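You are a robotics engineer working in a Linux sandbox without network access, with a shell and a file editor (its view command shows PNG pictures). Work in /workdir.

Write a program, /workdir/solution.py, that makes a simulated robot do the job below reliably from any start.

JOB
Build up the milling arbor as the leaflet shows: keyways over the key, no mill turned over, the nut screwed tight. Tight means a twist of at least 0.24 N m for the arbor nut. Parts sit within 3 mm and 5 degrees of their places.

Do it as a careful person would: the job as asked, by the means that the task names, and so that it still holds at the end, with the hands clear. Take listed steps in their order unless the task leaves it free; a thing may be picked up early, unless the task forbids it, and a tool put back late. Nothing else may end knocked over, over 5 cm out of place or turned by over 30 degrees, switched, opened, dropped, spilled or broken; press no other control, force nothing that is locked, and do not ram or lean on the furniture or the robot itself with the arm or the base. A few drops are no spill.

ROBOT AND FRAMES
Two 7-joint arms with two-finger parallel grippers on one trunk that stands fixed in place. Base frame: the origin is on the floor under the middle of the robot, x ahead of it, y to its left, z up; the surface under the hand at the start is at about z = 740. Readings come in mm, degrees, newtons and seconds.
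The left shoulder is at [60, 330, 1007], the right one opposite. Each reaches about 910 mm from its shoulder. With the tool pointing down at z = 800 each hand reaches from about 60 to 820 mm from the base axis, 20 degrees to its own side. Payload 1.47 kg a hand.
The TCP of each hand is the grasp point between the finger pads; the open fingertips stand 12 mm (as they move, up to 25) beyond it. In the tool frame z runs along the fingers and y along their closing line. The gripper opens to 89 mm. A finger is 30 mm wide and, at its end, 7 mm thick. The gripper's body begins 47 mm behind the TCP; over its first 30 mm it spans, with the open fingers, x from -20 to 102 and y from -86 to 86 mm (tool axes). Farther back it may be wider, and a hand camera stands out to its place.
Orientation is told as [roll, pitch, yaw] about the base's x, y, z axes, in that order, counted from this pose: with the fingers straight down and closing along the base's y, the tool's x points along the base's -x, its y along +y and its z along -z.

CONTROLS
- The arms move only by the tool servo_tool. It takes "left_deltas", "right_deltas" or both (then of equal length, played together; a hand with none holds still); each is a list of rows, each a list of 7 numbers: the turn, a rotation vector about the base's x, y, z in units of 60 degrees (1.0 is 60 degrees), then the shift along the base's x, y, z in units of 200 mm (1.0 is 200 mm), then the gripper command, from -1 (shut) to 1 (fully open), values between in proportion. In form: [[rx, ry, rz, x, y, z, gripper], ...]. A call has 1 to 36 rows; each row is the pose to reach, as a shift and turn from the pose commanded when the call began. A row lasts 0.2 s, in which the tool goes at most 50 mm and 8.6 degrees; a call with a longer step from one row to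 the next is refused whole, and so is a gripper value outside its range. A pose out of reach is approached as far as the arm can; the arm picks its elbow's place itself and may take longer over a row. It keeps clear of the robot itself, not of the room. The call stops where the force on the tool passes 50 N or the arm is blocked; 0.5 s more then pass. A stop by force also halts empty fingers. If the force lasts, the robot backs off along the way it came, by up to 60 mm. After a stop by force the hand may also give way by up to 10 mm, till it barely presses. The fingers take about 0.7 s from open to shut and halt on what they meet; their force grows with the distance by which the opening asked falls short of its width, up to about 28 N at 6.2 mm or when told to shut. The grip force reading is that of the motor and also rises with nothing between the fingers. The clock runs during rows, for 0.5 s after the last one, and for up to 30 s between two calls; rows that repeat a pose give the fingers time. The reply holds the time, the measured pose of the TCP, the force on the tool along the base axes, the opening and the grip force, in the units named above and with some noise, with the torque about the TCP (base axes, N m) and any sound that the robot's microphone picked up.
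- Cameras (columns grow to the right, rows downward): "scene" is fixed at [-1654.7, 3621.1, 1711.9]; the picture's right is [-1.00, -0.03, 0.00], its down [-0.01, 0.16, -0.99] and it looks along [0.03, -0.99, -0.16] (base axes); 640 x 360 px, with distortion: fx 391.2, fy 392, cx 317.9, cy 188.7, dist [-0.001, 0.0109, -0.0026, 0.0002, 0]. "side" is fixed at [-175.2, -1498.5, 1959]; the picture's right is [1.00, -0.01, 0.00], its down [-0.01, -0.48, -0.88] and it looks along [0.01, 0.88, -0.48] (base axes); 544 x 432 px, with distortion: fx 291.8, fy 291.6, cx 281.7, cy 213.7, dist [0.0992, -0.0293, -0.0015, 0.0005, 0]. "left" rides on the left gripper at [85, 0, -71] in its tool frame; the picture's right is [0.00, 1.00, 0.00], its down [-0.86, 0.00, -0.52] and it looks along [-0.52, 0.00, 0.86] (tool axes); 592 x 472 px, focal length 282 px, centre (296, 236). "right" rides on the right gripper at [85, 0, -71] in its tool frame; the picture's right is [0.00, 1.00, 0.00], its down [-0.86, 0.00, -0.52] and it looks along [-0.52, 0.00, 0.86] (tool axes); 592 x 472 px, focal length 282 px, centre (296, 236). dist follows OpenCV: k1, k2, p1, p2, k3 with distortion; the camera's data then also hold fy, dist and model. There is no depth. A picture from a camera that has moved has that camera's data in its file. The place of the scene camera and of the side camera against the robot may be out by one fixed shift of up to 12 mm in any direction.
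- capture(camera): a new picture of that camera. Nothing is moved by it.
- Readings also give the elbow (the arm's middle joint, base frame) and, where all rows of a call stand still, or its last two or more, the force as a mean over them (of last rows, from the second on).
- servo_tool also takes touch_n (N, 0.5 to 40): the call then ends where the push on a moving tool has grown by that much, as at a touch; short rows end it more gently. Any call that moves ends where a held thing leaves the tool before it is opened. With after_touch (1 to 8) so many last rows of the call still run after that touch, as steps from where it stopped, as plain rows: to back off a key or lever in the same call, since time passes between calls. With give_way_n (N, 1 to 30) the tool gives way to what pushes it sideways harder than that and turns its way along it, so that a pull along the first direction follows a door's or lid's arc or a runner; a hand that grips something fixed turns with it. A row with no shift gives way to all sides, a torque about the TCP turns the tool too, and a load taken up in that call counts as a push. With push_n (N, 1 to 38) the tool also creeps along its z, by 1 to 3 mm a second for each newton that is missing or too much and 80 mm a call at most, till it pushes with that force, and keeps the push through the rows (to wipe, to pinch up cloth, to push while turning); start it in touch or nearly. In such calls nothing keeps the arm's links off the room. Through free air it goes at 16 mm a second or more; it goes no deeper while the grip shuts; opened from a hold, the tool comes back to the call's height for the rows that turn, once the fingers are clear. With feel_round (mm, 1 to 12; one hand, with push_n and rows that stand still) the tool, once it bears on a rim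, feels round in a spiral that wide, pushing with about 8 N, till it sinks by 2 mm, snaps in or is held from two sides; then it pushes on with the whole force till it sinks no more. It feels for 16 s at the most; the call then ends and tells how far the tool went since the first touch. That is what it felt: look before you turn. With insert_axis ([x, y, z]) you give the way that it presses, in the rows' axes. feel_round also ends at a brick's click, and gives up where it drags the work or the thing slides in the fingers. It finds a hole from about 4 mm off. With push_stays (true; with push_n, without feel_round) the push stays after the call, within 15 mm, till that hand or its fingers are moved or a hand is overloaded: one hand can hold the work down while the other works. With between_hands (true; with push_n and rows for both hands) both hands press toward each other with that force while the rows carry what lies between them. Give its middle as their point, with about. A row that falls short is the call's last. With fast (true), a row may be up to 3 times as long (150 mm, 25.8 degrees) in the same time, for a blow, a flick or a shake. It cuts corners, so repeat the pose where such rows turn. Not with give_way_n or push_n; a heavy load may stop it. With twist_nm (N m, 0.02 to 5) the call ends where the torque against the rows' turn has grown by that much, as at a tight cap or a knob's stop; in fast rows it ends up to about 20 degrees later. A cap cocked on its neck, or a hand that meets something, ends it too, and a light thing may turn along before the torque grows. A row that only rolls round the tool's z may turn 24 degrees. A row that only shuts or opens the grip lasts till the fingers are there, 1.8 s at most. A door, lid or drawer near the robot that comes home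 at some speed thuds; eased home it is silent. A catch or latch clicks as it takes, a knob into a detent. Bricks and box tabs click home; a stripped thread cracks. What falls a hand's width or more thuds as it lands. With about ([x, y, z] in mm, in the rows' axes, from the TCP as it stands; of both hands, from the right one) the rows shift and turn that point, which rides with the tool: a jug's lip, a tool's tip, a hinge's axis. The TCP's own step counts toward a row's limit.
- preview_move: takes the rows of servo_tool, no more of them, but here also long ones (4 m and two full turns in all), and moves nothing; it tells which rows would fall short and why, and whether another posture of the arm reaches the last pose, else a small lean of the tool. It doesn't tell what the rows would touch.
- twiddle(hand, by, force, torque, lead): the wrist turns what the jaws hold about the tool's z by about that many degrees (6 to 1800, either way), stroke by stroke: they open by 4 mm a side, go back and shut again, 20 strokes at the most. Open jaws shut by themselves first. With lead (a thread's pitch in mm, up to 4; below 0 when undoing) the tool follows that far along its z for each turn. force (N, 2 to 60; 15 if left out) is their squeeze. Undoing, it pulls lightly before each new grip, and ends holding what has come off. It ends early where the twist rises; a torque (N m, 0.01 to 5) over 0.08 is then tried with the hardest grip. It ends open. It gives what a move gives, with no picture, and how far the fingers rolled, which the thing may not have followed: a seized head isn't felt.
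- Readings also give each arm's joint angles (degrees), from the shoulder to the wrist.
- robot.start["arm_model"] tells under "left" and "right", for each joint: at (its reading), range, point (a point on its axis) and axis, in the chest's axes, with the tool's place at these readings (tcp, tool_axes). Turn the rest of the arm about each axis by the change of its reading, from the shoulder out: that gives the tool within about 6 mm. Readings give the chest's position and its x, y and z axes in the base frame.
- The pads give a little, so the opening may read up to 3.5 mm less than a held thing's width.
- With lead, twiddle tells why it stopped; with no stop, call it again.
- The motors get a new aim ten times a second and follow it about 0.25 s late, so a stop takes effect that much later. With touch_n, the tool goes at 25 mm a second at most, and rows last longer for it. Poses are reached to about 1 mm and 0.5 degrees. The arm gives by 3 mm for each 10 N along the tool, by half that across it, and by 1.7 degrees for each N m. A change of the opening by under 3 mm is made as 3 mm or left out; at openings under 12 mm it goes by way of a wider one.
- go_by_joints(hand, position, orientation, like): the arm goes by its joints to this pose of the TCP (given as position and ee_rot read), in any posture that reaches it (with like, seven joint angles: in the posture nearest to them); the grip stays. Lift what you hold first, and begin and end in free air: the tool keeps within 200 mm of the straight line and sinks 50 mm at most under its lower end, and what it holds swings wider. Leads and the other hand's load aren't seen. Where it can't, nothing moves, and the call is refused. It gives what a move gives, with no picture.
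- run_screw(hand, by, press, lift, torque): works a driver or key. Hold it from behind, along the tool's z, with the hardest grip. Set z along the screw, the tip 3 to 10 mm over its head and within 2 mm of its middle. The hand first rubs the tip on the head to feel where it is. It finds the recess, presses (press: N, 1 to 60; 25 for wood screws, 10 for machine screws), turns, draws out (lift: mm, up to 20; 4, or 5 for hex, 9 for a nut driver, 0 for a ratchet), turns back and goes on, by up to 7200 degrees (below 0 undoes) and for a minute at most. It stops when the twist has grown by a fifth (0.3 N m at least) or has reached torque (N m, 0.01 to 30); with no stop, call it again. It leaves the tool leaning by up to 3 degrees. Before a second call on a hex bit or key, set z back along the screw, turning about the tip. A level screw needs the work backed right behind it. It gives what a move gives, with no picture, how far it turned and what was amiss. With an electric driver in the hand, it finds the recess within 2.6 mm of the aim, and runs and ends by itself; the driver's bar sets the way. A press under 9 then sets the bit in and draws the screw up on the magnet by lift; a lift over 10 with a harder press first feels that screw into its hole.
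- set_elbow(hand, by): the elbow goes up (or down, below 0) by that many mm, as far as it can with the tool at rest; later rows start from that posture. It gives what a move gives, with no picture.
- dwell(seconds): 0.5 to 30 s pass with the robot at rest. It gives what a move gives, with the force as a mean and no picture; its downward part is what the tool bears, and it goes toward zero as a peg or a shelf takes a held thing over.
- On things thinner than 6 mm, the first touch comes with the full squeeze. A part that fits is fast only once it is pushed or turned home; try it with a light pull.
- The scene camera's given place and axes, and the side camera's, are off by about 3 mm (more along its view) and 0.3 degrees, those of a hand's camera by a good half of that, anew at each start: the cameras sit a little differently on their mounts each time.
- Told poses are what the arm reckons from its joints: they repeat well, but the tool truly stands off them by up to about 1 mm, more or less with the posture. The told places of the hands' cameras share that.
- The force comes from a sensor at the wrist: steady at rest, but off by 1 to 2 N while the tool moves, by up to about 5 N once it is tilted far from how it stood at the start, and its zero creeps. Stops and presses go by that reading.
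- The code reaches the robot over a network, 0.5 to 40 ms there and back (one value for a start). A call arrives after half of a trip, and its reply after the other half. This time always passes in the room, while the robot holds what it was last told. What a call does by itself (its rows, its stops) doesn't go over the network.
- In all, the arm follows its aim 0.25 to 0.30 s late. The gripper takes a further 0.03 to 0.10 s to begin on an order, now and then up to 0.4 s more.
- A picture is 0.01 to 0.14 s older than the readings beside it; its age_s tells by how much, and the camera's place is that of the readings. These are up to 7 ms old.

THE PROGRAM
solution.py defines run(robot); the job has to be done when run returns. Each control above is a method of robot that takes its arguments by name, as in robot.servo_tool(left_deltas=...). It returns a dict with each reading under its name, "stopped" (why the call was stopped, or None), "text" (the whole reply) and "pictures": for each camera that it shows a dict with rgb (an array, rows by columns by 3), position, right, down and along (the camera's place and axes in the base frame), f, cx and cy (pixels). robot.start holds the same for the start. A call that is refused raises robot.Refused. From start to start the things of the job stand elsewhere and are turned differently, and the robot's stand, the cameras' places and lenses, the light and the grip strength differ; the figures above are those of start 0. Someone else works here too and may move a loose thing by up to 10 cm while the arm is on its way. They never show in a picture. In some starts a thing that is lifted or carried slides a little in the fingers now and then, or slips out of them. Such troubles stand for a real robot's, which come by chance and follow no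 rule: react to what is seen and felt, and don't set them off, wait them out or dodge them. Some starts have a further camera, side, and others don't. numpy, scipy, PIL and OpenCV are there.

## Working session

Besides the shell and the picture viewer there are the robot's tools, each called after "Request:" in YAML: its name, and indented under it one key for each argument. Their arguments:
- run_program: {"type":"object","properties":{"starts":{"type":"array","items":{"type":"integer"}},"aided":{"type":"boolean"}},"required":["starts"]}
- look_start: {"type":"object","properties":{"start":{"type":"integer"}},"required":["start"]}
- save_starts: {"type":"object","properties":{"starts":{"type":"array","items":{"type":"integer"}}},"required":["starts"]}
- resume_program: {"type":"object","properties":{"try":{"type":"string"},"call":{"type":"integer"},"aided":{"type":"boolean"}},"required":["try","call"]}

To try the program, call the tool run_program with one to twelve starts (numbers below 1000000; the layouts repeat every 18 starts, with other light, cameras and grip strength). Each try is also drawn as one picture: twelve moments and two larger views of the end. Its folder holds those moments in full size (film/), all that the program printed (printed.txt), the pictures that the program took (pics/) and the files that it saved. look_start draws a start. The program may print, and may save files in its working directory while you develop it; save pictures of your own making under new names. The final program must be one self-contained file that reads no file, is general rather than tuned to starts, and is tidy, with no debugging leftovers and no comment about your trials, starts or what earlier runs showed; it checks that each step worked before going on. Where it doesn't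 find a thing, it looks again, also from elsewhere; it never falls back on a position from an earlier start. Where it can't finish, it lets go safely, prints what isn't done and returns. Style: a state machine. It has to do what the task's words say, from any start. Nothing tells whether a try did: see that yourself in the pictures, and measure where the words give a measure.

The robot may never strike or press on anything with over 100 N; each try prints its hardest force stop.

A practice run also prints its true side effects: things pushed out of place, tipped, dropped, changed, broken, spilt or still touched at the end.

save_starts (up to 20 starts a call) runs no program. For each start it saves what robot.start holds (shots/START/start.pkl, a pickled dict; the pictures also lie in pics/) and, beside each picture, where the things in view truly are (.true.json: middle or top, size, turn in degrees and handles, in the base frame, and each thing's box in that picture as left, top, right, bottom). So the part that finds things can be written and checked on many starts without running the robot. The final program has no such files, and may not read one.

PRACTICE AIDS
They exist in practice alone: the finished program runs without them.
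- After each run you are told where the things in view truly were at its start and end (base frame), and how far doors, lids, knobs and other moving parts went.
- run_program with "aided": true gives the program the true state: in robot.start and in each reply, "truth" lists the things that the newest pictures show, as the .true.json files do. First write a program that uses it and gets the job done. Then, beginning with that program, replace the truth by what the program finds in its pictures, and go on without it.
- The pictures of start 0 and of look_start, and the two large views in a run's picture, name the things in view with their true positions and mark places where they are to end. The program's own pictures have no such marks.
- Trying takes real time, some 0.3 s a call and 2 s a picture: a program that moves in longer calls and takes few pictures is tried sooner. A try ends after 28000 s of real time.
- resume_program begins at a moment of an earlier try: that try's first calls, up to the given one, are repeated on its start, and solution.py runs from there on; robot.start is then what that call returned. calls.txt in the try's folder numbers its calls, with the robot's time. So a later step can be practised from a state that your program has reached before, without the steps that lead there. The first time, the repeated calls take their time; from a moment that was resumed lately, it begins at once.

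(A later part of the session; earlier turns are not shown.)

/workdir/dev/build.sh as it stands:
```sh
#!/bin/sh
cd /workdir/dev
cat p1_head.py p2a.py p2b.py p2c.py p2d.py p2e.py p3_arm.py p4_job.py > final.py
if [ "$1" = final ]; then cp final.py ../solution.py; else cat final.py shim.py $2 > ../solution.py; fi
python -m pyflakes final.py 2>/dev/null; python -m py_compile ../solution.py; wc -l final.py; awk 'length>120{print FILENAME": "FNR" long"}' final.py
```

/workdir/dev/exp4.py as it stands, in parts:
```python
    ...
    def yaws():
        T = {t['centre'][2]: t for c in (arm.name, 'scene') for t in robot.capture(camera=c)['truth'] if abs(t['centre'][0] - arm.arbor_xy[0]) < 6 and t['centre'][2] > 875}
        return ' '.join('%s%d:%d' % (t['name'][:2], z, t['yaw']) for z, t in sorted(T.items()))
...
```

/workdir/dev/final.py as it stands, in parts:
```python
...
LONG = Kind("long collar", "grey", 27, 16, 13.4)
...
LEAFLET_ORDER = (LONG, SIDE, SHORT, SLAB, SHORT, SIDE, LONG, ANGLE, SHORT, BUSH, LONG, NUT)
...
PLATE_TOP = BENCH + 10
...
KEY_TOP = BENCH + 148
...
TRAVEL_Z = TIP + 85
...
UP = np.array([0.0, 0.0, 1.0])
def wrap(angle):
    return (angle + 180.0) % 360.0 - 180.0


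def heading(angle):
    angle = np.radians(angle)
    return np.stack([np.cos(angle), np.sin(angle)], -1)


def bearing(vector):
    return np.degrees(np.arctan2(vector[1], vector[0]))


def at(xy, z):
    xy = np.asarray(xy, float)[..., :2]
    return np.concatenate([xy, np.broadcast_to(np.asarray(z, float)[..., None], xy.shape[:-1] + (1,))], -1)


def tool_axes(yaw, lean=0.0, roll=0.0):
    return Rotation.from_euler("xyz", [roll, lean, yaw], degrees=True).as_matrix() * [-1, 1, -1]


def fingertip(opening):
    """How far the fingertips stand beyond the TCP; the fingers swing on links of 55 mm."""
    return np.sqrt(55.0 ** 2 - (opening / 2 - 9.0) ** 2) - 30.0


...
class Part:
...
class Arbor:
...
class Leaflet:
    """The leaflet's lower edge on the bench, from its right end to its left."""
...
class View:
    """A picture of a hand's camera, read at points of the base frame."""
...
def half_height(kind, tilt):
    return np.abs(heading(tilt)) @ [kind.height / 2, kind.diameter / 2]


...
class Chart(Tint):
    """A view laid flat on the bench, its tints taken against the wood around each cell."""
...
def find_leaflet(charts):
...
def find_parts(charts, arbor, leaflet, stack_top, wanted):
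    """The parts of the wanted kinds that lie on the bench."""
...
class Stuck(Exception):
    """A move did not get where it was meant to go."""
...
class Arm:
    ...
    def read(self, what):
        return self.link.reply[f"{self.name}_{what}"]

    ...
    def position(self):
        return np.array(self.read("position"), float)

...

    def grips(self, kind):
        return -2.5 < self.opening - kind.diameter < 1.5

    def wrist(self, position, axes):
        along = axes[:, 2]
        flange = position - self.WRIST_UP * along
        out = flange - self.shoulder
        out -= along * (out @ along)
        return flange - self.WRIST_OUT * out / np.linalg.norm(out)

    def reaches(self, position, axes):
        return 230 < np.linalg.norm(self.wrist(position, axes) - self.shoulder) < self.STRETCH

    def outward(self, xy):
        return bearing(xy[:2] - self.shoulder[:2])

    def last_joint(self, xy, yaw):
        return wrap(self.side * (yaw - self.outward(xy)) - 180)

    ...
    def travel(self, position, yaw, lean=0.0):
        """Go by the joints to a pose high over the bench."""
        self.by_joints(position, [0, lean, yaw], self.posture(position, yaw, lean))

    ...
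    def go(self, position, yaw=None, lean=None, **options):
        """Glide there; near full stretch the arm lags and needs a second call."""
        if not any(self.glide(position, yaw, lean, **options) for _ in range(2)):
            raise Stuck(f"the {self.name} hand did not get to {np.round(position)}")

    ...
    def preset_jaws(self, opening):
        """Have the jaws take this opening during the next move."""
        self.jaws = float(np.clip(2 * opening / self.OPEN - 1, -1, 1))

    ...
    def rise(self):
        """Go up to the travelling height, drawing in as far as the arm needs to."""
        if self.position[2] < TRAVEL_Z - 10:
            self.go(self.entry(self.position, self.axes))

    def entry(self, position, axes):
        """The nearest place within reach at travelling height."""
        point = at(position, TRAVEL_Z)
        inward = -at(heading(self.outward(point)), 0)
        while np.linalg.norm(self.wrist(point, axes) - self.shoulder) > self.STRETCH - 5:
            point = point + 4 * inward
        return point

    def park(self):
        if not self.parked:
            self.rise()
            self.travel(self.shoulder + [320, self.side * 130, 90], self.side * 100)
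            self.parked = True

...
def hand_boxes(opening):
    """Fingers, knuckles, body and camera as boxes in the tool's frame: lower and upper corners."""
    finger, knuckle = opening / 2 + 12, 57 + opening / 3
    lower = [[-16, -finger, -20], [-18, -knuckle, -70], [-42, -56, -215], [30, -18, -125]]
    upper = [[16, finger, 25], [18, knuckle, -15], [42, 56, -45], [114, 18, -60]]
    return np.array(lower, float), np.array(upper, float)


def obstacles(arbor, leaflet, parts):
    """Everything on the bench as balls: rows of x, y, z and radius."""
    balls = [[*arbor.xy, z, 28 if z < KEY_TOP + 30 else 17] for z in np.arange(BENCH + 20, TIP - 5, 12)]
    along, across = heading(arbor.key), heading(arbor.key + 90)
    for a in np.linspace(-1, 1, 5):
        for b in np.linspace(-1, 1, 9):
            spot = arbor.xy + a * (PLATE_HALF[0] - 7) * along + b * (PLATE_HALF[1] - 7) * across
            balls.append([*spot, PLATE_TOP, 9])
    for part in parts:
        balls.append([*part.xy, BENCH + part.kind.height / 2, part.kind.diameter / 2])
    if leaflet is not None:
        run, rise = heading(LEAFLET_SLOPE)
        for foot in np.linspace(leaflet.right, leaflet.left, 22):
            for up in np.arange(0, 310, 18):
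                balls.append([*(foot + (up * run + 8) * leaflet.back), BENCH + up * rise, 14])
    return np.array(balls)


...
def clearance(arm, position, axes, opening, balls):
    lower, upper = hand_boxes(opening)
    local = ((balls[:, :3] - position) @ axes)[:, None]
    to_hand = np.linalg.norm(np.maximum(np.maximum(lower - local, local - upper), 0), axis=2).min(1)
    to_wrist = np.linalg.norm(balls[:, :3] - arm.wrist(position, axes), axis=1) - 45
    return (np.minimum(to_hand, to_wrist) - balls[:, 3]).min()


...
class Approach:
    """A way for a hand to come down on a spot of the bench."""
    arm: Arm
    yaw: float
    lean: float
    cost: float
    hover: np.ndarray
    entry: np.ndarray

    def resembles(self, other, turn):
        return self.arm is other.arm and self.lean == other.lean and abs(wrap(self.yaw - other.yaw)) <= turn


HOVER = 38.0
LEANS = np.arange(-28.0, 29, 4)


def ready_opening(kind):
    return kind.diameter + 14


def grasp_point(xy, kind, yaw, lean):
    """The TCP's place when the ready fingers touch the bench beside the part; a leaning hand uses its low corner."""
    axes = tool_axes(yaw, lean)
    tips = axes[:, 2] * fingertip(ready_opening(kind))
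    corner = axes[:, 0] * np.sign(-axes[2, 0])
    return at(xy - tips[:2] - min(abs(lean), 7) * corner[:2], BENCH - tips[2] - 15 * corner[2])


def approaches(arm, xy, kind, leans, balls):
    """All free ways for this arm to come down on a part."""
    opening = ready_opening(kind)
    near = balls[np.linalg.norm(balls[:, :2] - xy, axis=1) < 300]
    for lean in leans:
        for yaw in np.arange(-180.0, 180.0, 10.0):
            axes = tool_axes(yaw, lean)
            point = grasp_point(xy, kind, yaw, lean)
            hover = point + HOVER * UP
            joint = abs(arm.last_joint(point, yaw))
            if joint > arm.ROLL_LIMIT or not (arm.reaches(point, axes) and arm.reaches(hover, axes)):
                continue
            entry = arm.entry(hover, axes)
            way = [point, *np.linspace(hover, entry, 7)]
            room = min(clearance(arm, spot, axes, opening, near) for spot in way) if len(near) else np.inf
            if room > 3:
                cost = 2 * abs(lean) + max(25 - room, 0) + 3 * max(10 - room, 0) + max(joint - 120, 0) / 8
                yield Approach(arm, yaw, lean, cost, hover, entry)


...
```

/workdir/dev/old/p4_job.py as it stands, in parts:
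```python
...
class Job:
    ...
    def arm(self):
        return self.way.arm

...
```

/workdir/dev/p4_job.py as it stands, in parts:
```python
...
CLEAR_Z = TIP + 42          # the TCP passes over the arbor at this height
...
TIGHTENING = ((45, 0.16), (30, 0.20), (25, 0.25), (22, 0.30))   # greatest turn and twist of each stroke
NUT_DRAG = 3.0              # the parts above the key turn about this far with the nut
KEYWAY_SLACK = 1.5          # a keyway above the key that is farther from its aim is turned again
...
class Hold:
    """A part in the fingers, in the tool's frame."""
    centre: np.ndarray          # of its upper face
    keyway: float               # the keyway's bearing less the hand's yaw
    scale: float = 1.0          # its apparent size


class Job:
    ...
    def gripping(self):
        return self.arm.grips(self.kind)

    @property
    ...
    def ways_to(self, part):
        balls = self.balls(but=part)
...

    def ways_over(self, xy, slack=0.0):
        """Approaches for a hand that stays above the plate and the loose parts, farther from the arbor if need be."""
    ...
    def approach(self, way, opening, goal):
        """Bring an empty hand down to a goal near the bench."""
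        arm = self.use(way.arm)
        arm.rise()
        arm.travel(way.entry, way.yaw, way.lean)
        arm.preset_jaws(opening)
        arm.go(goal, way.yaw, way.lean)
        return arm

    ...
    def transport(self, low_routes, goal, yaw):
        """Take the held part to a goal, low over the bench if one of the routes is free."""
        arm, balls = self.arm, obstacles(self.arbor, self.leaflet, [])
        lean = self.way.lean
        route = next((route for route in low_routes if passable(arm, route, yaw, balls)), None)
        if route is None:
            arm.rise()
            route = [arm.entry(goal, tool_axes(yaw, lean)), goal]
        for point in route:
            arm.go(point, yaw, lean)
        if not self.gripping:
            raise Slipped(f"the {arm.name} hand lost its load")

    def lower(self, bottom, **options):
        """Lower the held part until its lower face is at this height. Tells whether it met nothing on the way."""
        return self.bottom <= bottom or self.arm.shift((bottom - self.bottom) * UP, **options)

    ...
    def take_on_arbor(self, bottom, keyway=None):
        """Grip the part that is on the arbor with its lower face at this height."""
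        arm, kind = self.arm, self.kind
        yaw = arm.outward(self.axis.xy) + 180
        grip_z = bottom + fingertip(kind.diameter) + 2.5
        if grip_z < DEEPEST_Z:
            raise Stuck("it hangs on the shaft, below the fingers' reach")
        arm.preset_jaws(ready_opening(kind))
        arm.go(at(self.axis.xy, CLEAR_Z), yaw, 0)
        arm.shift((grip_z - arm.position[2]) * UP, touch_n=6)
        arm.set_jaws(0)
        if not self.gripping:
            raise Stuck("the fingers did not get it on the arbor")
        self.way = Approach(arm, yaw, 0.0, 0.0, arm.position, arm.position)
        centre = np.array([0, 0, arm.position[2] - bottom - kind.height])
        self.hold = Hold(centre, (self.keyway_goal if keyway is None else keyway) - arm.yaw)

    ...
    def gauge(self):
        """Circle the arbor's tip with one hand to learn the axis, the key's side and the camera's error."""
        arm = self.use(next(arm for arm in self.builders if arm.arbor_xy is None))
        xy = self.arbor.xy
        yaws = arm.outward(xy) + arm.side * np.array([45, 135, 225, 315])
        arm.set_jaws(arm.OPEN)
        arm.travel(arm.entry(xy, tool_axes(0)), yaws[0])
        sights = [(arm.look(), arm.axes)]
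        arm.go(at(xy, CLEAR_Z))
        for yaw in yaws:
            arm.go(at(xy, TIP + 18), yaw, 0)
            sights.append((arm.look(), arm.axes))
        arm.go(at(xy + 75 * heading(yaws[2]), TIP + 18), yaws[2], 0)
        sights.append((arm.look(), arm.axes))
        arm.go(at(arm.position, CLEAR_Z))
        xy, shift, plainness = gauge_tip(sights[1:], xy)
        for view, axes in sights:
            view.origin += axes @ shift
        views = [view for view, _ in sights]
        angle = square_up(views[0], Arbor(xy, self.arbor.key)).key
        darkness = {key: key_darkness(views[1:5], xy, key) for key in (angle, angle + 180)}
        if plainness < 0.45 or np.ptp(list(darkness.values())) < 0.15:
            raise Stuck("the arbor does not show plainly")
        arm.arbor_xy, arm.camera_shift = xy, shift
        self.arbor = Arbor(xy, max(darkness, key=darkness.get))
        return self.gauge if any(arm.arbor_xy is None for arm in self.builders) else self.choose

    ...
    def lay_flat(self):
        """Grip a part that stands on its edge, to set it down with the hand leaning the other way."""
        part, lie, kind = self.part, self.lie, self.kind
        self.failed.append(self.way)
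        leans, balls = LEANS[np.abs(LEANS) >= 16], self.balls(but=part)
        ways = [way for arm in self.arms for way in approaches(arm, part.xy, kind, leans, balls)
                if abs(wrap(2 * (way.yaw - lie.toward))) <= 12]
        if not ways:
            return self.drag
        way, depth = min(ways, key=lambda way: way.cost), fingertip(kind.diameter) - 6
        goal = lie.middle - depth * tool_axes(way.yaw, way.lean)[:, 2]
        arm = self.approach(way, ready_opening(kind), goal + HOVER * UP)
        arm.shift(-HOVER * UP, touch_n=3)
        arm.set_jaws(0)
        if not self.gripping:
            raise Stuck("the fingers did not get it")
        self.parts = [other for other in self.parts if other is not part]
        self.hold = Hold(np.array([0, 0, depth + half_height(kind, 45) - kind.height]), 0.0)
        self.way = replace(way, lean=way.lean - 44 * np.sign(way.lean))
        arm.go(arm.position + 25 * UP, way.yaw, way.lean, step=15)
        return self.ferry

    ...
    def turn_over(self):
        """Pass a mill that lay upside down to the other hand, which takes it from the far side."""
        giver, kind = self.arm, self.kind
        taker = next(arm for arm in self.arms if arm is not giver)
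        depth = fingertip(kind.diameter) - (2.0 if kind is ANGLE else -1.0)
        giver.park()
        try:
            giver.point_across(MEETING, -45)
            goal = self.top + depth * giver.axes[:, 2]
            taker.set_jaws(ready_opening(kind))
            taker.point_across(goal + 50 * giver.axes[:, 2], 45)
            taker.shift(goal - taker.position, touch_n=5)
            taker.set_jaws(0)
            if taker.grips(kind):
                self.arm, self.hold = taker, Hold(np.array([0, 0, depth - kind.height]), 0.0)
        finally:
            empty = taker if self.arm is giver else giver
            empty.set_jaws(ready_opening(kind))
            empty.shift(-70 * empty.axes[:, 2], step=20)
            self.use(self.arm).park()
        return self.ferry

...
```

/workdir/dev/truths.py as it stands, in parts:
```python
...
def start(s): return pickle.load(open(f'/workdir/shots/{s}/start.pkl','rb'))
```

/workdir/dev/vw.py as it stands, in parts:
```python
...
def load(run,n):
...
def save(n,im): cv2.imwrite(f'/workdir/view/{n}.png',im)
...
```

```bash
cd /workdir; python3 - <<'E'
from PIL import Image, ImageDraw
import glob,os,json,numpy as np
def best(run,p,lo,hi):
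    out=[]
    for f in sorted(glob.glob(f'runs/{run}/pics/*_*t.json')):
        n=int(os.path.basename(f).split('_')[0])
        if not lo<=n<=hi: continue
        d=json.load(open(f))
        if 'position' not in d: continue
        l=(np.array(p)-d['position'])@np.array([d['right'],d['down'],d['along']]).T
        u=np.array([296,236])+282*l[:2]/l[2]
        if l[2]>0 and 30<u[0]<560 and 30<u[1]<260: out.append((np.linalg.norm(l),f[:-5]+'.png',u))
    return sorted(out,key=lambda t:t[0])[0]
W=Image.new('RGB',(592*2,472))
for i,(run,p) in enumerate((('047_start1039',(871,-51,754)),('047_start1040',(647,-62,748)))):
    d,f,u=best(run,p,400,999); im=Image.open(f).convert('RGB').point(lambda v:int(255*(v/255)**0.7)); D=ImageDraw.Draw(im); D.ellipse([u[0]-35,u[1]-35,u[0]+35,u[1]+35],outline='red'); D.text((5,5),f,fill='yellow'); W.paste(im,(592*i,0))
W.save('dev/v_1039.png')
E
sed -n 44,75p runs/047_start1039/calls.txt | awk '{printf "%s@%s:%s ", $1,$2,substr($4,1,3)}'; echo; cat dev/sb.py | head -30; wc -l dev/tum2.py
```

```text
44@67.1:ser 45@69.7:go_ 46@69.8:cap 47@71.8:go_ 48@71.8:cap 49@73.1:go_ 50@73.1:cap 51@75.7:go_ 52@77.0:go_ 53@77.1:cap 54@78.3:go_ 55@78.3:cap 56@79.7:go_ 57@79.7:cap 58@84.1:go_ 59@87.5:go_ 60@89.8:ser 61@89.8:cap 62@91.2:ser 63@93.7:ser 64@94.8:ser 65@96.2:ser 66@96.2:cap 67@97.9:ser 68@102.7:ser 69@103.8:ser 70@106.0:ser 71@107.9:ser 72@107.9:cap 73@109.2:ser 74@111.3:ser 75@114.0:ser 

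_align = Job.align; _ONCE = []
def align(self):
    if self.kind is LONG and not _ONCE:
        _ONCE.append(1); self.take_on_arbor(self.seat); self.arm.shift(-3 * UP, touch_n=8); self.arm.shift(np.zeros(3), turn=-25); self.let_go(); self.arm.go(at(self.arm.position, CLEAR_Z))
    return _align(self)
Job.align = align
46 dev/tum2.py
```

View /workdir/dev/v_1039.png

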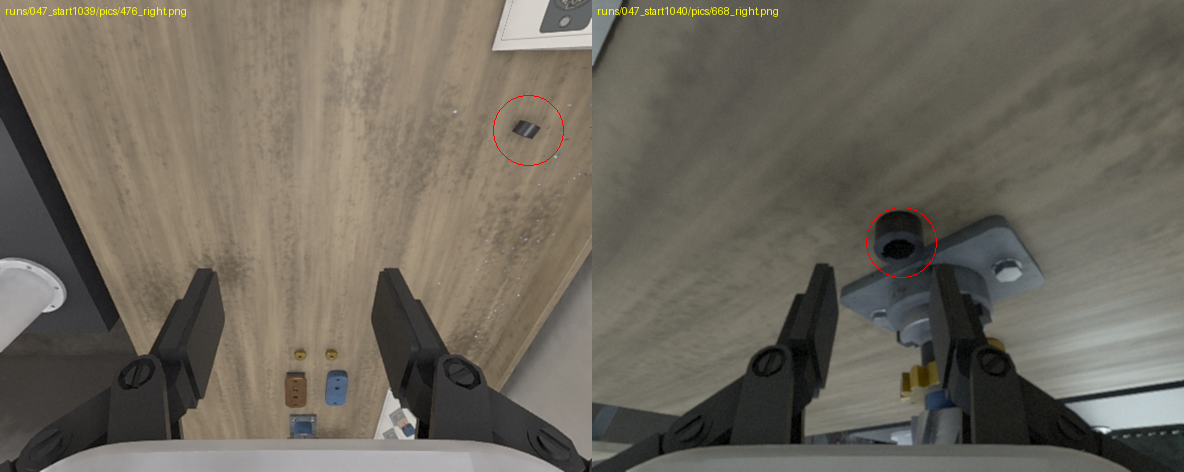

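```bash
cd /workdir; python3 - <<'E'
def edit(p,pairs):
    s=open(p).read()
    for a,b in pairs:
        assert s.count(a)==1,(a,s.count(a))
        s=s.replace(a,b)
    open(p,'w').write(s)
edit('dev/p3_arm.py',[
("""    lower = [[-16, -finger, -20], [-18, -knuckle, -70], [-42, -56, -215], [30, -18, -125]]
    upper = [[16, finger, 25], [18, knuckle, -15], [42, 56, -45], [114, 18, -60]]
""","""    lower = [[-16, -finger, -20], [-20, -knuckle, -77], [-42, -56, -215], [-20, -56, -77], [30, -18, -125]]
    upper = [[16, finger, 25], [20, knuckle, -15], [42, 56, -77], [42, 56, -45], [114, 18, -60]]
"""),
("28 if z < KEY_TOP + 30 else 17]","28 if z < KEY_TOP else 19]"),
("LEANS = np.arange(-28.0, 29, 4)\n","LEANS = np.arange(-28.0, 53, 4)     # farther to the side on which the camera is uppermost\n"),
("""    def grips(self, kind):
        return -2.5 < self.opening - kind.diameter < 1.5
""","""    def grips(self, width):
        return -2.5 < self.opening - width < 1.5
"""),
])
edit('dev/p4_job.py',[
("""    scale: float = 1.0          # its apparent size
""","""    scale: float = 1.0          # its apparent size
    width: float = None         # between the fingers, if it is not held by its rim
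"""),
("        return self.arm.grips(self.kind)\n","        return self.arm.grips(self.hold and self.hold.width or self.kind.diameter)\n"),
("taker.grips(kind)","taker.grips(kind.diameter)"),
('''        """Grip a part that stands on its edge, to set it down with the hand leaning the other way."""
        part, lie, kind = self.part, self.lie, self.kind
        self.failed.append(self.way)
        leans, balls = LEANS[np.abs(LEANS) >= 16], self.balls(but=part)
        ways = [way for arm in self.arms for way in approaches(arm, part.xy, kind, leans, balls)
                if abs(wrap(2 * (way.yaw - lie.toward))) <= 12]
        if not ways:
            return self.drag
        way, depth = min(ways, key=lambda way: way.cost), fingertip(kind.diameter) - 6
''','''        """Grip a part that stands on its edge, to set it down with the hand leaning the other way.

        Where the fingers cannot take it by its rim, it is only moved into the open.
        """
        part, lie, kind, balls = self.part, self.lie, self.kind, self.balls(but=self.part)
        self.failed.append(self.way)
        ways = [way for arm in self.arms for way in approaches(arm, part.xy, kind, LEANS, balls)]
        if not ways:
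            return self.drag
        by_rim = [way for way in ways if abs(way.lean) >= 16 and abs(wrap(2 * (way.yaw - lie.toward))) <= 12]
        way, depth = min(by_rim or ways, key=lambda way: way.cost), fingertip(kind.diameter) - 6
'''),
('''        if not self.gripping:
            raise Stuck("the fingers did not get it")
        self.parts = [other for other in self.parts if other is not part]
        self.hold = Hold(np.array([0, 0, depth + half_height(kind, 45) - kind.height]), 0.0)
        self.way = replace(way, lean=way.lean - 44 * np.sign(way.lean))
''','''        if arm.opening < kind.height - 3:
            raise Stuck("the fingers did not get it")
        self.parts = [other for other in self.parts if other is not part]
        tip = 44 * np.sign(way.lean) if by_rim and self.gripping else 0
        self.way = replace(way, lean=way.lean - tip)
        beyond = (half_height(kind, 90 - tip) - kind.height) / np.cos(np.radians(self.way.lean))
        self.hold = Hold(np.array([0, 0, depth + beyond]), 0.0, width=arm.opening)
'''),
("NUT_DRAG = 3.0 ","NUT_DRAG = 2.7 "),
])
E
dev/build.sh final; cat > dev/off1.py <<'E'
import sys,pickle,glob,json,time; sys.path.insert(0,'/workdir/dev')
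from final import *
from PIL import Image
class R: start=pickle.load(open(sorted(glob.glob('/workdir/shots/*/start.pkl'))[0],'rb'))
def views(run,lo,hi):
    for f in sorted(glob.glob(f'/workdir/runs/{run}/pics/*_*t.json')):
        if lo<=int(f.split('/')[-1].split('_')[0])<=hi:
            d=json.load(open(f)); d['rgb']=np.array(Image.open(f[:-5]+'.png').convert('RGB')); yield View(d)
for run,ax,p,lo,hi in (('047_start1039',(590,150),(871,-51),560,592),('047_start1040',(590,-50),(647,-62),672,702)):
    J=Job(R); J.done=10; ch=[Chart(v) for v in views(run,lo,hi)]
    J.arbor=Arbor(np.array(ax,float),180.); J.leaflet=find_leaflet(ch); J.builders=J.arms
    J.parts=find_parts(ch,J.arbor,J.leaflet,J.seat,LEAFLET_ORDER[10:]); print(len(ch),J.leaflet,[(q.kind.name,q.xy) for q in J.parts])
    q=Part(LONG,np.array(p,float)); J.parts=[q]; t=time.time()
    for nm,w in (('to',J.ways_to(q)),('over',J.ways_over(q.xy))): print(nm,len(w),[(x.arm.name,x.yaw,x.lean,round(x.cost)) for x in sorted(w,key=lambda x:x.cost)[:4]],round(time.time()-t,1))
E
python3 dev/off1.py
```

```text
1521 final.py
16 Leaflet(right=array([792.5,  37. ]), left=array([792.5, 457. ])) [('long collar', array([872., -53.])), ('arbor nut', array([564.5, 391. ]))]
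to 14 [('right', np.float64(-150.0), np.float64(44.0), 96), ('right', np.float64(-140.0), np.float64(48.0), 96), ('right', np.float64(-160.0), np.float64(44.0), 101), ('right', np.float64(-150.0), np.float64(48.0), 103)] 0.2
over 14 [('right', np.float64(-150.0), np.float64(44.0), 96), ('right', np.float64(-140.0), np.float64(48.0), 96), ('right', np.float64(-160.0), np.float64(44.0), 101), ('right', np.float64(-150.0), np.float64(48.0), 103)] 0.2
12 Leaflet(right=array([ 762.67110569, -214.87207367]), left=array([777.32889431, 204.87207367])) [('long collar', array([644. , -60.5])), ('arbor nut', array([462.5, -30.5]))]
to 0 [] 2.2
over 0 [] 2.2
```

```bash
cd /workdir; cat > dev/off2.py <<'E'
import sys,pickle,glob; sys.path.insert(0,'/workdir/dev')
from final import *
class R: start=pickle.load(open(sorted(glob.glob('/workdir/shots/*/start.pkl'))[0],'rb'))
J=Job(R); J.done=10; J.arbor=Arbor(np.array([590.,-50]),180.); J.leaflet=Leaflet(np.array([762.7,-214.9]),np.array([777.3,204.9]))
B=J.balls(); B=B[B[:,2]>PLATE_TOP+5]; isA=np.linalg.norm(B[:,:2]-J.arbor.xy,axis=1)<1
xy=np.array([647.,-62]); op=ready_opening(LONG)
for arm in J.arms:
  rows=[]
  for lean in LEANS:
    for yaw in np.arange(-180.,180,10):
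        ax=tool_axes(yaw,lean); p=grasp_point(xy,LONG,yaw,lean); h=p+HOVER*UP
        if abs(arm.last_joint(p,yaw))>160: continue
        span=max(np.linalg.norm(arm.wrist(q,ax)-arm.shoulder) for q in (p,h))
        if span>660: continue
        way=[p,*np.linspace(h,arm.entry(h,ax),7)]
        a=[clearance(arm,s,ax,op,B[isA]) for s in way]; l=min(clearance(arm,s,ax,op,B[~isA]) for s in way)
        rows.append((min(min(a),l,641-span),yaw,lean,round(span),np.round(a).astype(int).tolist(),round(l)))
  for r in sorted(rows,key=lambda r:-r[0])[:5]: print(arm.name,*r)
E
python3 dev/off2.py
```

```text
left -5.696294894074892 70.0 52.0 617 [-5, -6, -6, -4, 0, 6, 25, 59] 41
left -8.916192232378727 70.0 48.0 614 [-9, -9, -9, -5, -1, 3, 24, 58] 43
left -12.160280748981721 70.0 44.0 613 [-12, -12, -12, -7, -2, 1, 23, 57] 45
left -13.0 -180.0 0.0 631 [-13, -13, -12, -4, -9, -11, 20, 58] 37
left -13.35296050460817 170.0 0.0 631 [-12, -12, -12, -4, -10, -13, 20, 58] 37
right -1.4492906620516592 150.0 -12.0 602 [1, 2, 2, -1, 0, 2, 27, 63] 26
right -2.45878458254181 160.0 -12.0 609 [3, 4, 2, -2, -2, -2, 25, 61] 21
right -2.972809692953163 140.0 -12.0 594 [-3, -2, -1, -3, 0, 3, 28, 64] 35
right -3.2157468131325224 150.0 -16.0 614 [7, 5, 1, -3, -1, -2, 27, 62] 20
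right -3.277137795476129 140.0 -16.0 604 [3, 1, -1, -3, 0, 2, 29, 64] 27
```

```bash
cd /workdir; cat > dev/ed2.py <<'E'
def edit(p,pairs):
    s=open(p).read()
    for a,b in pairs:
        assert s.count(a)==1,(a,s.count(a))
        s=s.replace(a,b)
    open(p,'w').write(s)
E
python3 - <<'E'
import sys; sys.path.insert(0,'dev')
from ed2 import edit
edit('dev/p3_arm.py',[
("""    def reaches(self, position, axes):
        return 230 < np.linalg.norm(self.wrist(position, axes) - self.shoulder) < self.STRETCH
""","""    def span(self, position, axes):
        return np.linalg.norm(self.wrist(position, axes) - self.shoulder)

    def reaches(self, position, axes):
        return 230 < self.span(position, axes) < self.STRETCH
"""),
('''        """Go up to the travelling height, drawing in as far as the arm needs to."""
        if self.position[2] < TRAVEL_Z - 10:
            self.go(self.entry(self.position, self.axes))

    def entry(self, position, axes):
        """The nearest place within reach at travelling height."""
        point = at(position, TRAVEL_Z)
        inward = -at(heading(self.outward(point)), 0)
        while np.linalg.norm(self.wrist(point, axes) - self.shoulder) > self.STRETCH - 5:
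            point = point + 4 * inward
        return point
''','''        if self.position[2] < TRAVEL_Z - 10:
            for point in self.way_up(self.position, self.axes):
                self.go(point)

    def way_up(self, position, axes):
        """The route to the travelling height: straight up as far as the arm reaches, then drawing in."""
        top, bend = at(position, TRAVEL_Z), position
        inward = -at(heading(self.outward(top)), 0)
        while self.span(top, axes) > self.STRETCH - 5:
            top = top + 4 * inward
        if np.linalg.norm((top - position)[:2]) < 10:
            return [top]
        while self.span(bend + 10 * UP, axes) < self.STRETCH - 8:
            bend = bend + 10 * UP
        return [bend, top] if bend[2] > position[2] + 20 else [top]
'''),
("    hover: np.ndarray\n    entry: np.ndarray\n","    hover: np.ndarray\n"),
("""            entry = arm.entry(hover, axes)
            way = [point, *np.linspace(hover, entry, 7)]
""","""            route = [hover, *arm.way_up(hover, axes)]
            way = [point, *(spot for leg in zip(route, route[1:]) for spot in np.linspace(*leg, 7))]
"""),
("yield Approach(arm, yaw, lean, cost, hover, entry)","yield Approach(arm, yaw, lean, cost, hover)"),
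])
edit('dev/p4_job.py',[
("""        arm.travel(way.entry, way.yaw, way.lean)
        arm.preset_jaws(opening)
        arm.go(goal, way.yaw, way.lean)
""","""        top, *route = reversed([goal, *arm.way_up(goal, tool_axes(way.yaw, way.lean))])
        arm.travel(top, way.yaw, way.lean)
        arm.preset_jaws(opening)
        for point in route:
            arm.go(point, way.yaw, way.lean)
"""),
("route = [arm.entry(goal, tool_axes(yaw, lean)), goal]","route = reversed([goal, *arm.way_up(goal, tool_axes(yaw, lean))])"),
("Approach(arm, yaw, 0.0, 0.0, arm.position, arm.position)","Approach(arm, yaw, 0.0, 0.0, arm.position)"),
("arm.travel(arm.entry(xy, tool_axes(0)), yaws[0])","arm.travel(arm.way_up(at(xy, CLEAR_Z), tool_axes(0))[-1], yaws[0])"),
])
E
dev/build.sh final; grep -n "entry" dev/final.py; python3 dev/off1.py | grep -v Leaflet | sed 's/np.float64//g'
cat > dev/off3.py <<'E'
import sys,pickle,glob; sys.path.insert(0,'/workdir/dev')
from final import *
from multiprocessing import Pool
class R: start=pickle.load(open(sorted(glob.glob('/workdir/shots/*/start.pkl'))[0],'rb'))
def cell(a):
    ax,lf,done,x,y=a
    J=Job(R); J.done=done; J.arbor=Arbor(np.array(ax,float),180.); J.leaflet=Leaflet(np.array(lf[0],float),np.array(lf[1],float)); k=J.kind
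    xy=np.array([ax[0]+x,ax[1]+y],float); B=J.balls()
    if np.hypot(x,y)<28+k.diameter/2: return 'O'
    if any(next(approaches(arm,xy,k,LEANS[np.argsort(abs(LEANS))],B),None) for arm in J.arms): return '.'
    Bo=B[B[:,2]>PLATE_TOP+5]
    for e in np.arange(0,26,5):
        s=xy+e*heading(bearing(xy-J.arbor.xy))
        if any(next(approaches(arm,s,k,LEANS[np.argsort(abs(LEANS))],Bo),None) for arm in J.arms): return 'd' if e<=k.diameter/2 else 'i'
    return '#'
if __name__=='__main__':
  maps=[]
  with Pool() as P:
    for ax,lf in (((590,-50),((763,-215),(777,205))),((640,100),((895,13),(895,433))),((640,0),((820,-210),(820,210))),((590,-250),((790,-460),(790,-40)))):
        X=np.arange(120,-91,-15); Y=np.arange(105,-106,-15)
        r=P.map(cell,[(ax,lf,10,x,y) for x in X for y in Y]); maps.append([''.join(r[i*len(Y):(i+1)*len(Y)]) for i in range(len(X))])
  for rows in zip(*maps): print('   '.join(rows))
E
nproc; time OMP_NUM_THREADS=1 python3 dev/off3.py
```

```text
1529 final.py
to 14 [('right', (-150.0), (44.0), 96), ('right', (-140.0), (48.0), 96), ('right', (-160.0), (44.0), 101), ('right', (-150.0), (48.0), 103)] 0.2
over 14 [('right', (-150.0), (44.0), 96), ('right', (-140.0), (48.0), 96), ('right', (-160.0), (44.0), 101), ('right', (-150.0), (48.0), 103)] 0.2
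to 0 [] 3.2
over 2 [('right', (160.0), (-12.0), 66), ('right', (150.0), (-16.0), 67)] 3.2
2
...............   ...............   ...............   ...............
...............   ...............   ...............   ...............
...............   ...............   .......d.......   ...............
...............   ...............   .......i.......   ...............
....ddddddd....   ....dddiddd....   ....ddd#ddd....   ....ddddddd....
...dddiidddd...   ...dddi#iddd...   ...dddi#iddd...   ...ddddddddd...
...dddOOOddd...   ...dddOOOidd...   ...dddOOOddd...   ...dddOOOddd...
...ddOOOOOdd...   ...ddOOOOOdd...   ...ddOOOOOdd...   ...ddOOOOOdd...
...ddOOOOOdd...   ...ddOOOOOdd...   ...ddOOOOOdd...   ...ddOOOOOdd...
...ddOOOOOdd...   ...ddOOOOOdd...   ...ddOOOOOdd...   ...ddOOOOOdd...
...dddOOOddd...   ...dddOOOddd...   ...dddOOOddd...   ...dddOOOddd...
...ddddddddd...   ...ddddddddd...   ...ddddddddd...   ...ddddddddd...
...............   ...............   ...............   ...............
...............   ...............   ...............   ...............
...............   ...............   ...............   ...............
real	4m12.188s
user	6m29.216s
sys	0m0.255s
```

```bash
cd /workdir; cat > dev/res10.py <<'E'

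_init = Job.__init__
def init(self, robot):
    _init(self, robot)
    xy = np.array([590.0, AXIS_Y]); self.done = 10; self.arbor = Arbor(xy, 180.0)
    for arm in self.arms: arm.arbor_xy = xy.copy(); arm.preset_jaws(arm.opening)
Job.__init__ = init
Job.run_down = lambda self: print('nut is on')
E
sed 's/AXIS_Y/150.0/' dev/res10.py > dev/res10a.py; sed 's/AXIS_Y/-50.0/' dev/res10.py > dev/res10b.py; dev/build.sh dev res10a.py
```

```text
1529 final.py
```

Request:
resume_program:
  try: "047_start1039"
  call: 591
  aided: true

```text
start 1039: the program ran to its end; ended at 2167 s after 700 calls; force stops 0; side effects: none; picture: runs/048_start1039/film.png
truly, at the start (base frame, mm): long collar middle [417.0, 57.0, 748.0], turned -11.0 degrees; side mill middle [483.0, -52.0, 745.0], turned -145.0 degrees; short collar middle [634.0, 313.0, 744.0], turned 46.0 degrees; slab mill middle [477.0, 171.0, 750.0], turned -156.0 degrees; short collar middle [488.0, 246.0, 744.0], turned 70.0 degrees; side mill middle [686.0, -167.0, 745.0], turned -155.0 degrees; long collar middle [674.0, 122.0, 748.0], turned -10.0 degrees; angle mill middle [620.0, -86.0, 745.0], turned -173.0 degrees; short collar middle [444.0, 508.0, 744.0], turned 93.0 degrees; running bush middle [522.0, 87.0, 751.0], turned -158.0 degrees; long collar middle [591.0, 483.0, 748.0], turned 70.0 degrees; arbor nut middle [565.0, 394.0, 747.0], turned -6.0 degrees
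truly, at the end (base frame, mm): 
long collar: it does not lie flat
long collar: it does not lie flat
long collar: it does not lie flat
running bush: it is not on the arbor
running bush: the fingers have no room beside it
running bush: the fingers have no room beside it
running bush: no hand gets at it
running bush: the fingers have no room beside it
running bush: the fingers have no room beside it
running bush: the fingers have no room beside it
running bush: the fingers have no room beside it
running bush: the fingers have no room beside it
running bush: the fingers have no room beside it
running bush: the fingers have no room beside it
running bush: the fingers have no room beside it
running bush: the fingers have no room beside it
running bush: no hand gets at it
running bush: the fingers have no room beside it
running bush: no hand gets at it
running bush: the fingers have no room beside it
running bush: the fingers have no room beside it
running bush: no hand gets at it
Not done: running bush, long collar, arbor nut
```

```bash
cd /workdir; d=$(ls -d runs/* | tail -1); echo $d; grep -v "go_by\|capture" $d/log.txt | sed -E "s/ q \[[^]]*\]//; s/array//g" | cut -c1-190 | head -44; dev/build.sh dev res10b.py
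```

```text
runs/048_start1039
STATE survey 10 long collar 
= parts Arbor(xy=([590., 150.]), key=180.0) Leaflet(right=([792.5,  37. ]), left=([792.5, 457. ])) [('long ', 874.0, -53.0), ('arbor', 564.0, 392.0)]
STATE choose 10 long collar 
= way [873.5 -53. ] None right right -150.0 44.0 93.5
STATE inspect 10 long collar 
16 946.2 servo r  [863.6, -58.7, 956.4] [0.1, 44.2, -150.0] F [-0.4, 0.2, -0.7] w 40.7 
17 948.1 servo r  [863.7, -58.8, 805.1] [0.1, 44.2, -150.0] F [-0.4, 0.1, -0.4] w 40.7 
= find_face inspect long collar [877.53 -51.4 ] sc 0.990 kw -71.9 pl 0.57  off [4.03 1.6 ] TRUE ([871.0, -51.0, 754.0], 'kw', -110.0, 'tilt', 90)
= find_lie inspect long collar [872.55 -49.28 753.89] tilt 87 toward 70 pl 0.74 TRUE ([871.0, -51.0, 754.0], 'kw', -110.0, 'tilt', 90)
STATE lay_flat 10 long collar 
19 951.4 servo r  [863.6, -59.0, 965.9] [0.3, 43.9, -149.4] F [-0.6, 0.2, -0.5] w 41.0 
20 952.7 servo r  [852.6, -62.9, 1029.8] [0.0, 43.8, -149.6] F [-0.8, 0.5, -0.8] w 41.0 
22 956.2 servo r  [861.9, -59.2, 804.4] [-0.3, 48.1, -140.2] F [-0.6, 0.2, -0.6] w 40.7 
23 959.7 servo r {'touch_n': 3} [862.0, -59.0, 767.4] [-0.3, 48.1, -140.2] F [-0.7, 0.1, -0.5] w 40.7 
24 961.0 servo r  [861.7, -58.5, 767.9] [-0.1, 48.3, -140.1] F [0.1, -0.1, 1.9] w 31.0 
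25 962.4 servo r  [861.9, -59.4, 791.9] [-0.2, 48.2, -140.2] F [-0.3, 0.4, -0.9] w 31.0 
STATE ferry 10 long collar ('bottom 765.8', ([ 0.  ,  0.  , 15.08]), '0.0')
26 965.2 servo r  [579.5, -7.9, 804.7] [0.0, 47.8, -140.1] F [-0.5, 0.3, -0.7] w 31.0 
27 968.7 servo r {'touch_n': 3} [580.1, -7.7, 767.9] [0.0, 47.8, -140.1] F [-0.6, 0.0, -0.1] w 31.0 ['stopped in row 15 (right hand): TOUCH']
28 970.0 servo r  [580.1, -7.6, 767.9] [0.0, 47.8, -140.1] F [-0.3, 0.4, -0.5] w 40.7 
29 971.4 servo r  [579.6, -9.2, 805.1] [0.0, 47.8, -140.1] F [-0.6, 0.3, -0.4] w 40.7 
STATE choose 10 long collar 
= way [588.67  -0.53] -140.1 right left -180.0 0 0.0
STATE inspect 10 long collar 
30 973.8 servo r  [579.7, -9.1, 1029.4] [0.0, 47.8, -140.1] F [-0.3, 0.1, -0.5] w 40.7 
33 982.7 servo l  [588.5, -0.3, 801.5] [0.0, -0.3, -179.7] F [0.7, -0.2, -0.2] w 41.0 
= find_face inspect long collar [591.84   3.43] sc 0.917 kw 26.3 pl 0.62  off [3.17 3.96] TRUE ([587.0, 1.0, 754.0], 'kw', -109.0, 'tilt', 90)
= find_lie inspect long collar [592.93   1.52 753.87] tilt 87 toward 252 pl 0.85 TRUE ([587.0, 1.0, 754.0], 'kw', -109.0, 'tilt', 90)
STATE lay_flat 10 long collar 
35 987.2 servo l  [589.0, -0.8, 1029.7] [0.1, -0.1, -179.7] F [0.7, -0.2, 0.2] w 41.0 
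37 992.3 servo l  [590.4, -4.0, 810.4] [-0.2, -16.1, 70.2] F [1.0, -0.1, -0.2] w 41.0 
38 995.9 servo l {'touch_n': 3} [590.4, -4.0, 771.9] [-0.2, -16.1, 70.1] F [1.2, -0.2, 0.0] w 41.0 
39 997.2 servo l  [590.8, -3.8, 772.5] [0.3, -16.0, 70.0] F [1.6, 0.2, 1.6] w 26.6 
40 998.6 servo l  [590.3, -3.4, 796.8] [-0.2, -16.0, 70.0] F [0.8, -0.2, -0.8] w 26.6 
STATE ferry 10 long collar ('bottom 763.5', ([ 0.  ,  0.  , 17.99]), '0.0')
41 1001.1 servo l  [528.4, 4.4, 806.2] [-0.1, 27.8, 109.9] F [0.4, -0.4, -0.4] w 26.6 
42 1004.6 servo l {'touch_n': 3} [529.2, 3.7, 771.1] [-0.1, 27.8, 109.9] F [0.3, 0.1, 0.3] w 26.6 ['stopped in row 15 (left hand): TOUCH']
43 1005.9 servo l  [529.2, 3.7, 771.1] [-0.1, 27.8, 109.9] F [0.4, 0.0, 0.1] w 40.7 
44 1007.1 servo l  [528.1, 4.8, 806.5] [-0.1, 27.8, 109.9] F [0.4, -0.3, 0.4] w 40.7 
STATE choose 10 long collar 
= way [532.08  -4.18] 109.9 left left -140.0 0 0.0
STATE inspect 10 long collar 
45 1009.6 servo l  [528.3, 4.4, 1029.0] [-0.1, 27.8, 109.9] F [0.4, -0.3, -0.2] w 40.7 
47 1015.2 servo l  [532.4, -4.4, 801.5] [0.0, 0.0, -140.2] F [0.9, 0.0, -0.1] w 40.7 
1529 final.py
```

Request:
resume_program:
  try: "047_start1040"
  call: 646
  aided: true

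```text
start 1040: the program ran to its end; ended at 1713 s after 282 calls; force stops 0; side effects: none; picture: runs/049_start1040/film.png
truly, at the start (base frame, mm): long collar middle [713.0, 281.0, 748.0], turned 139.0 degrees; side mill middle [556.0, -431.0, 745.0], turned -22.0 degrees; short collar middle [730.0, 131.0, 744.0], turned -30.0 degrees; slab mill middle [717.0, -412.0, 750.0], turned -163.0 degrees; short collar middle [671.0, 19.0, 744.0], turned -101.0 degrees; side mill middle [376.0, -250.0, 745.0], turned 108.0 degrees; long collar middle [688.0, -44.0, 748.0], turned 172.0 degrees; angle mill middle [596.0, -221.0, 745.0], turned -99.0 degrees; short collar middle [588.0, 65.0, 744.0], turned 36.0 degrees; running bush middle [500.0, -181.0, 751.0], turned -36.0 degrees; long collar middle [378.0, 244.0, 748.0], turned 39.0 degrees; arbor nut middle [468.0, -31.0, 747.0], turned -152.0 degrees
truly, at the end (base frame, mm): side mill middle [590.0, -50.0, 855.0], turned -91.0 degrees; side mill middle [590.0, -50.0, 807.0], turned -87.0 degrees; angle mill middle [590.0, -50.0, 881.0], turned -92.0 degrees; running bush middle [590.0, -50.0, 907.0], turned -87.0 degrees; arbor nut middle [468.0, -31.0, 747.0], turned -152.0 degrees
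long collar: the fingers have no room beside it
long collar: it does not lie flat
long collar: it does not lie flat
long collar: it does not lie flat
long collar: it does not lie flat
long collar: it does not lie flat
long collar: it has shifted in the fingers
long collar: it has shifted in the fingers
long collar: the right hand lost its load
long collar: it has shifted in the fingers
Not done: long collar, arbor nut
```

```bash
cd /workdir; dev/build.sh final; grep "^STATE\|^=\|MISHAP" runs/048_start1039/log.txt | sed -E "s/array//g; s/long collar/LC/g; s/= parts.*\) \[/= parts [/" | grep -v "STATE choose\|STATE inspect" | cut -c1-150 | sed -n 14,44p
```

```text
1529 final.py
= find_face inspect LC [530.26   7.5 ] sc 0.945 kw -1.3 pl 0.56  off [-1.83 11.68] TRUE ([529.0, 8.0, 748.0], 'kw', -141.0, 'tilt', 180)
= find_lie inspect LC [536.45  13.79 752.94] tilt 25 toward 32 pl 0.83 TRUE ([529.0, 8.0, 748.0], 'kw', -141.0, 'tilt', 180)
STATE push_off 10 LC 
STATE survey 10 LC 
= parts [('long ', 528.0, 7.0), ('arbor', 564.0, 391.0)]
= way [528.5   7. ] None right left 30.0 0 0.0
= find_face inspect LC [524.79   4.68] sc 0.965 kw 39.1 pl 1.02  off [-3.71 -2.32] TRUE ([529.0, 8.0, 748.0], 'kw', -141.0, 'tilt', 180)
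STATE grasp 10 LC 
= find_face grasp LC [524.62   3.67] sc 0.951 kw 38.1 pl 1.16  off [-0.17 -1.01] TRUE ([530.0, 7.0, 748.0], 'kw', -141.0, 'tilt', 180)
STATE carry 10 LC ('bottom 778.2', ([ 1.35, -0.  ,  9.9 ]), '8.3')
= find_face carry LC [590.16 151.45] sc 0.946 kw -176.9 pl 1.08  off [0.24 0.63] TRUE ([584.0, 151.0, 963.0], 'kw', 3.0, 'tilt', 180)
STATE find_tip 10 LC ('bottom 954.8', ([ 1.35, -0.  ,  9.9 ]), '8.3')
STATE pass_shoulder 10 LC ('bottom 936.2', ([-3.65,  0.  ,  9.9 ]), '8.3')
STATE thread 10 LC ('bottom 923.4', ([-3.65,  0.  ,  9.9 ]), '8.3')
STATE check 10 LC 
= gap_on_arbor check LC -4.0 TRUE ([590.0, 150.0, 926.0], 'kw', 3.0, 'tilt', 180)
STATE align 10 LC 
= keyway_on_arbor align LC 216.50 TRUE ([590.0, 150.0, 926.0], 'kw', 3.0, 'tilt', 180)
STATE step_back 10 LC ('bottom 918.0', ([ 0. ,  0. , 11.1]), '55.1')
STATE ferry 10 LC ('bottom 960.0', ([ 0. ,  0. , 11.1]), '55.1')
STATE check 9 running bush 
= gap_on_arbor check running bush None TRUE None
STATE survey 9 running bush 
= parts [('long ', 468.0, 150.0), ('arbor', 566.0, 392.0), ('runni', 590.0, 102.0), ('runni', 590.0, 198.0)]
= way [590. 102.] None left right -90.0 52.0 142.6
= find_face inspect running bush [589.6 102. ] sc 0.885 kw -100.5 pl 0.64  off [-0.4 -0. ] TRUE None
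= find_lie inspect running bush [600.13 101.31 768.19] tilt 89 toward 89 pl 0.28 TRUE None
= find_face inspect running bush [589.68 102.  ] sc 0.877 kw -151.2 pl 0.64  off [-10.45   0.7 ] TRUE None
STATE drag 9 running bush 
STATE survey 9 running bush 
= parts [('long ', 470.0, 150.0), ('arbor', 566.0, 392.0), ('runni', 590.0, 102.0), ('runni', 590.0, 198.0)]
```

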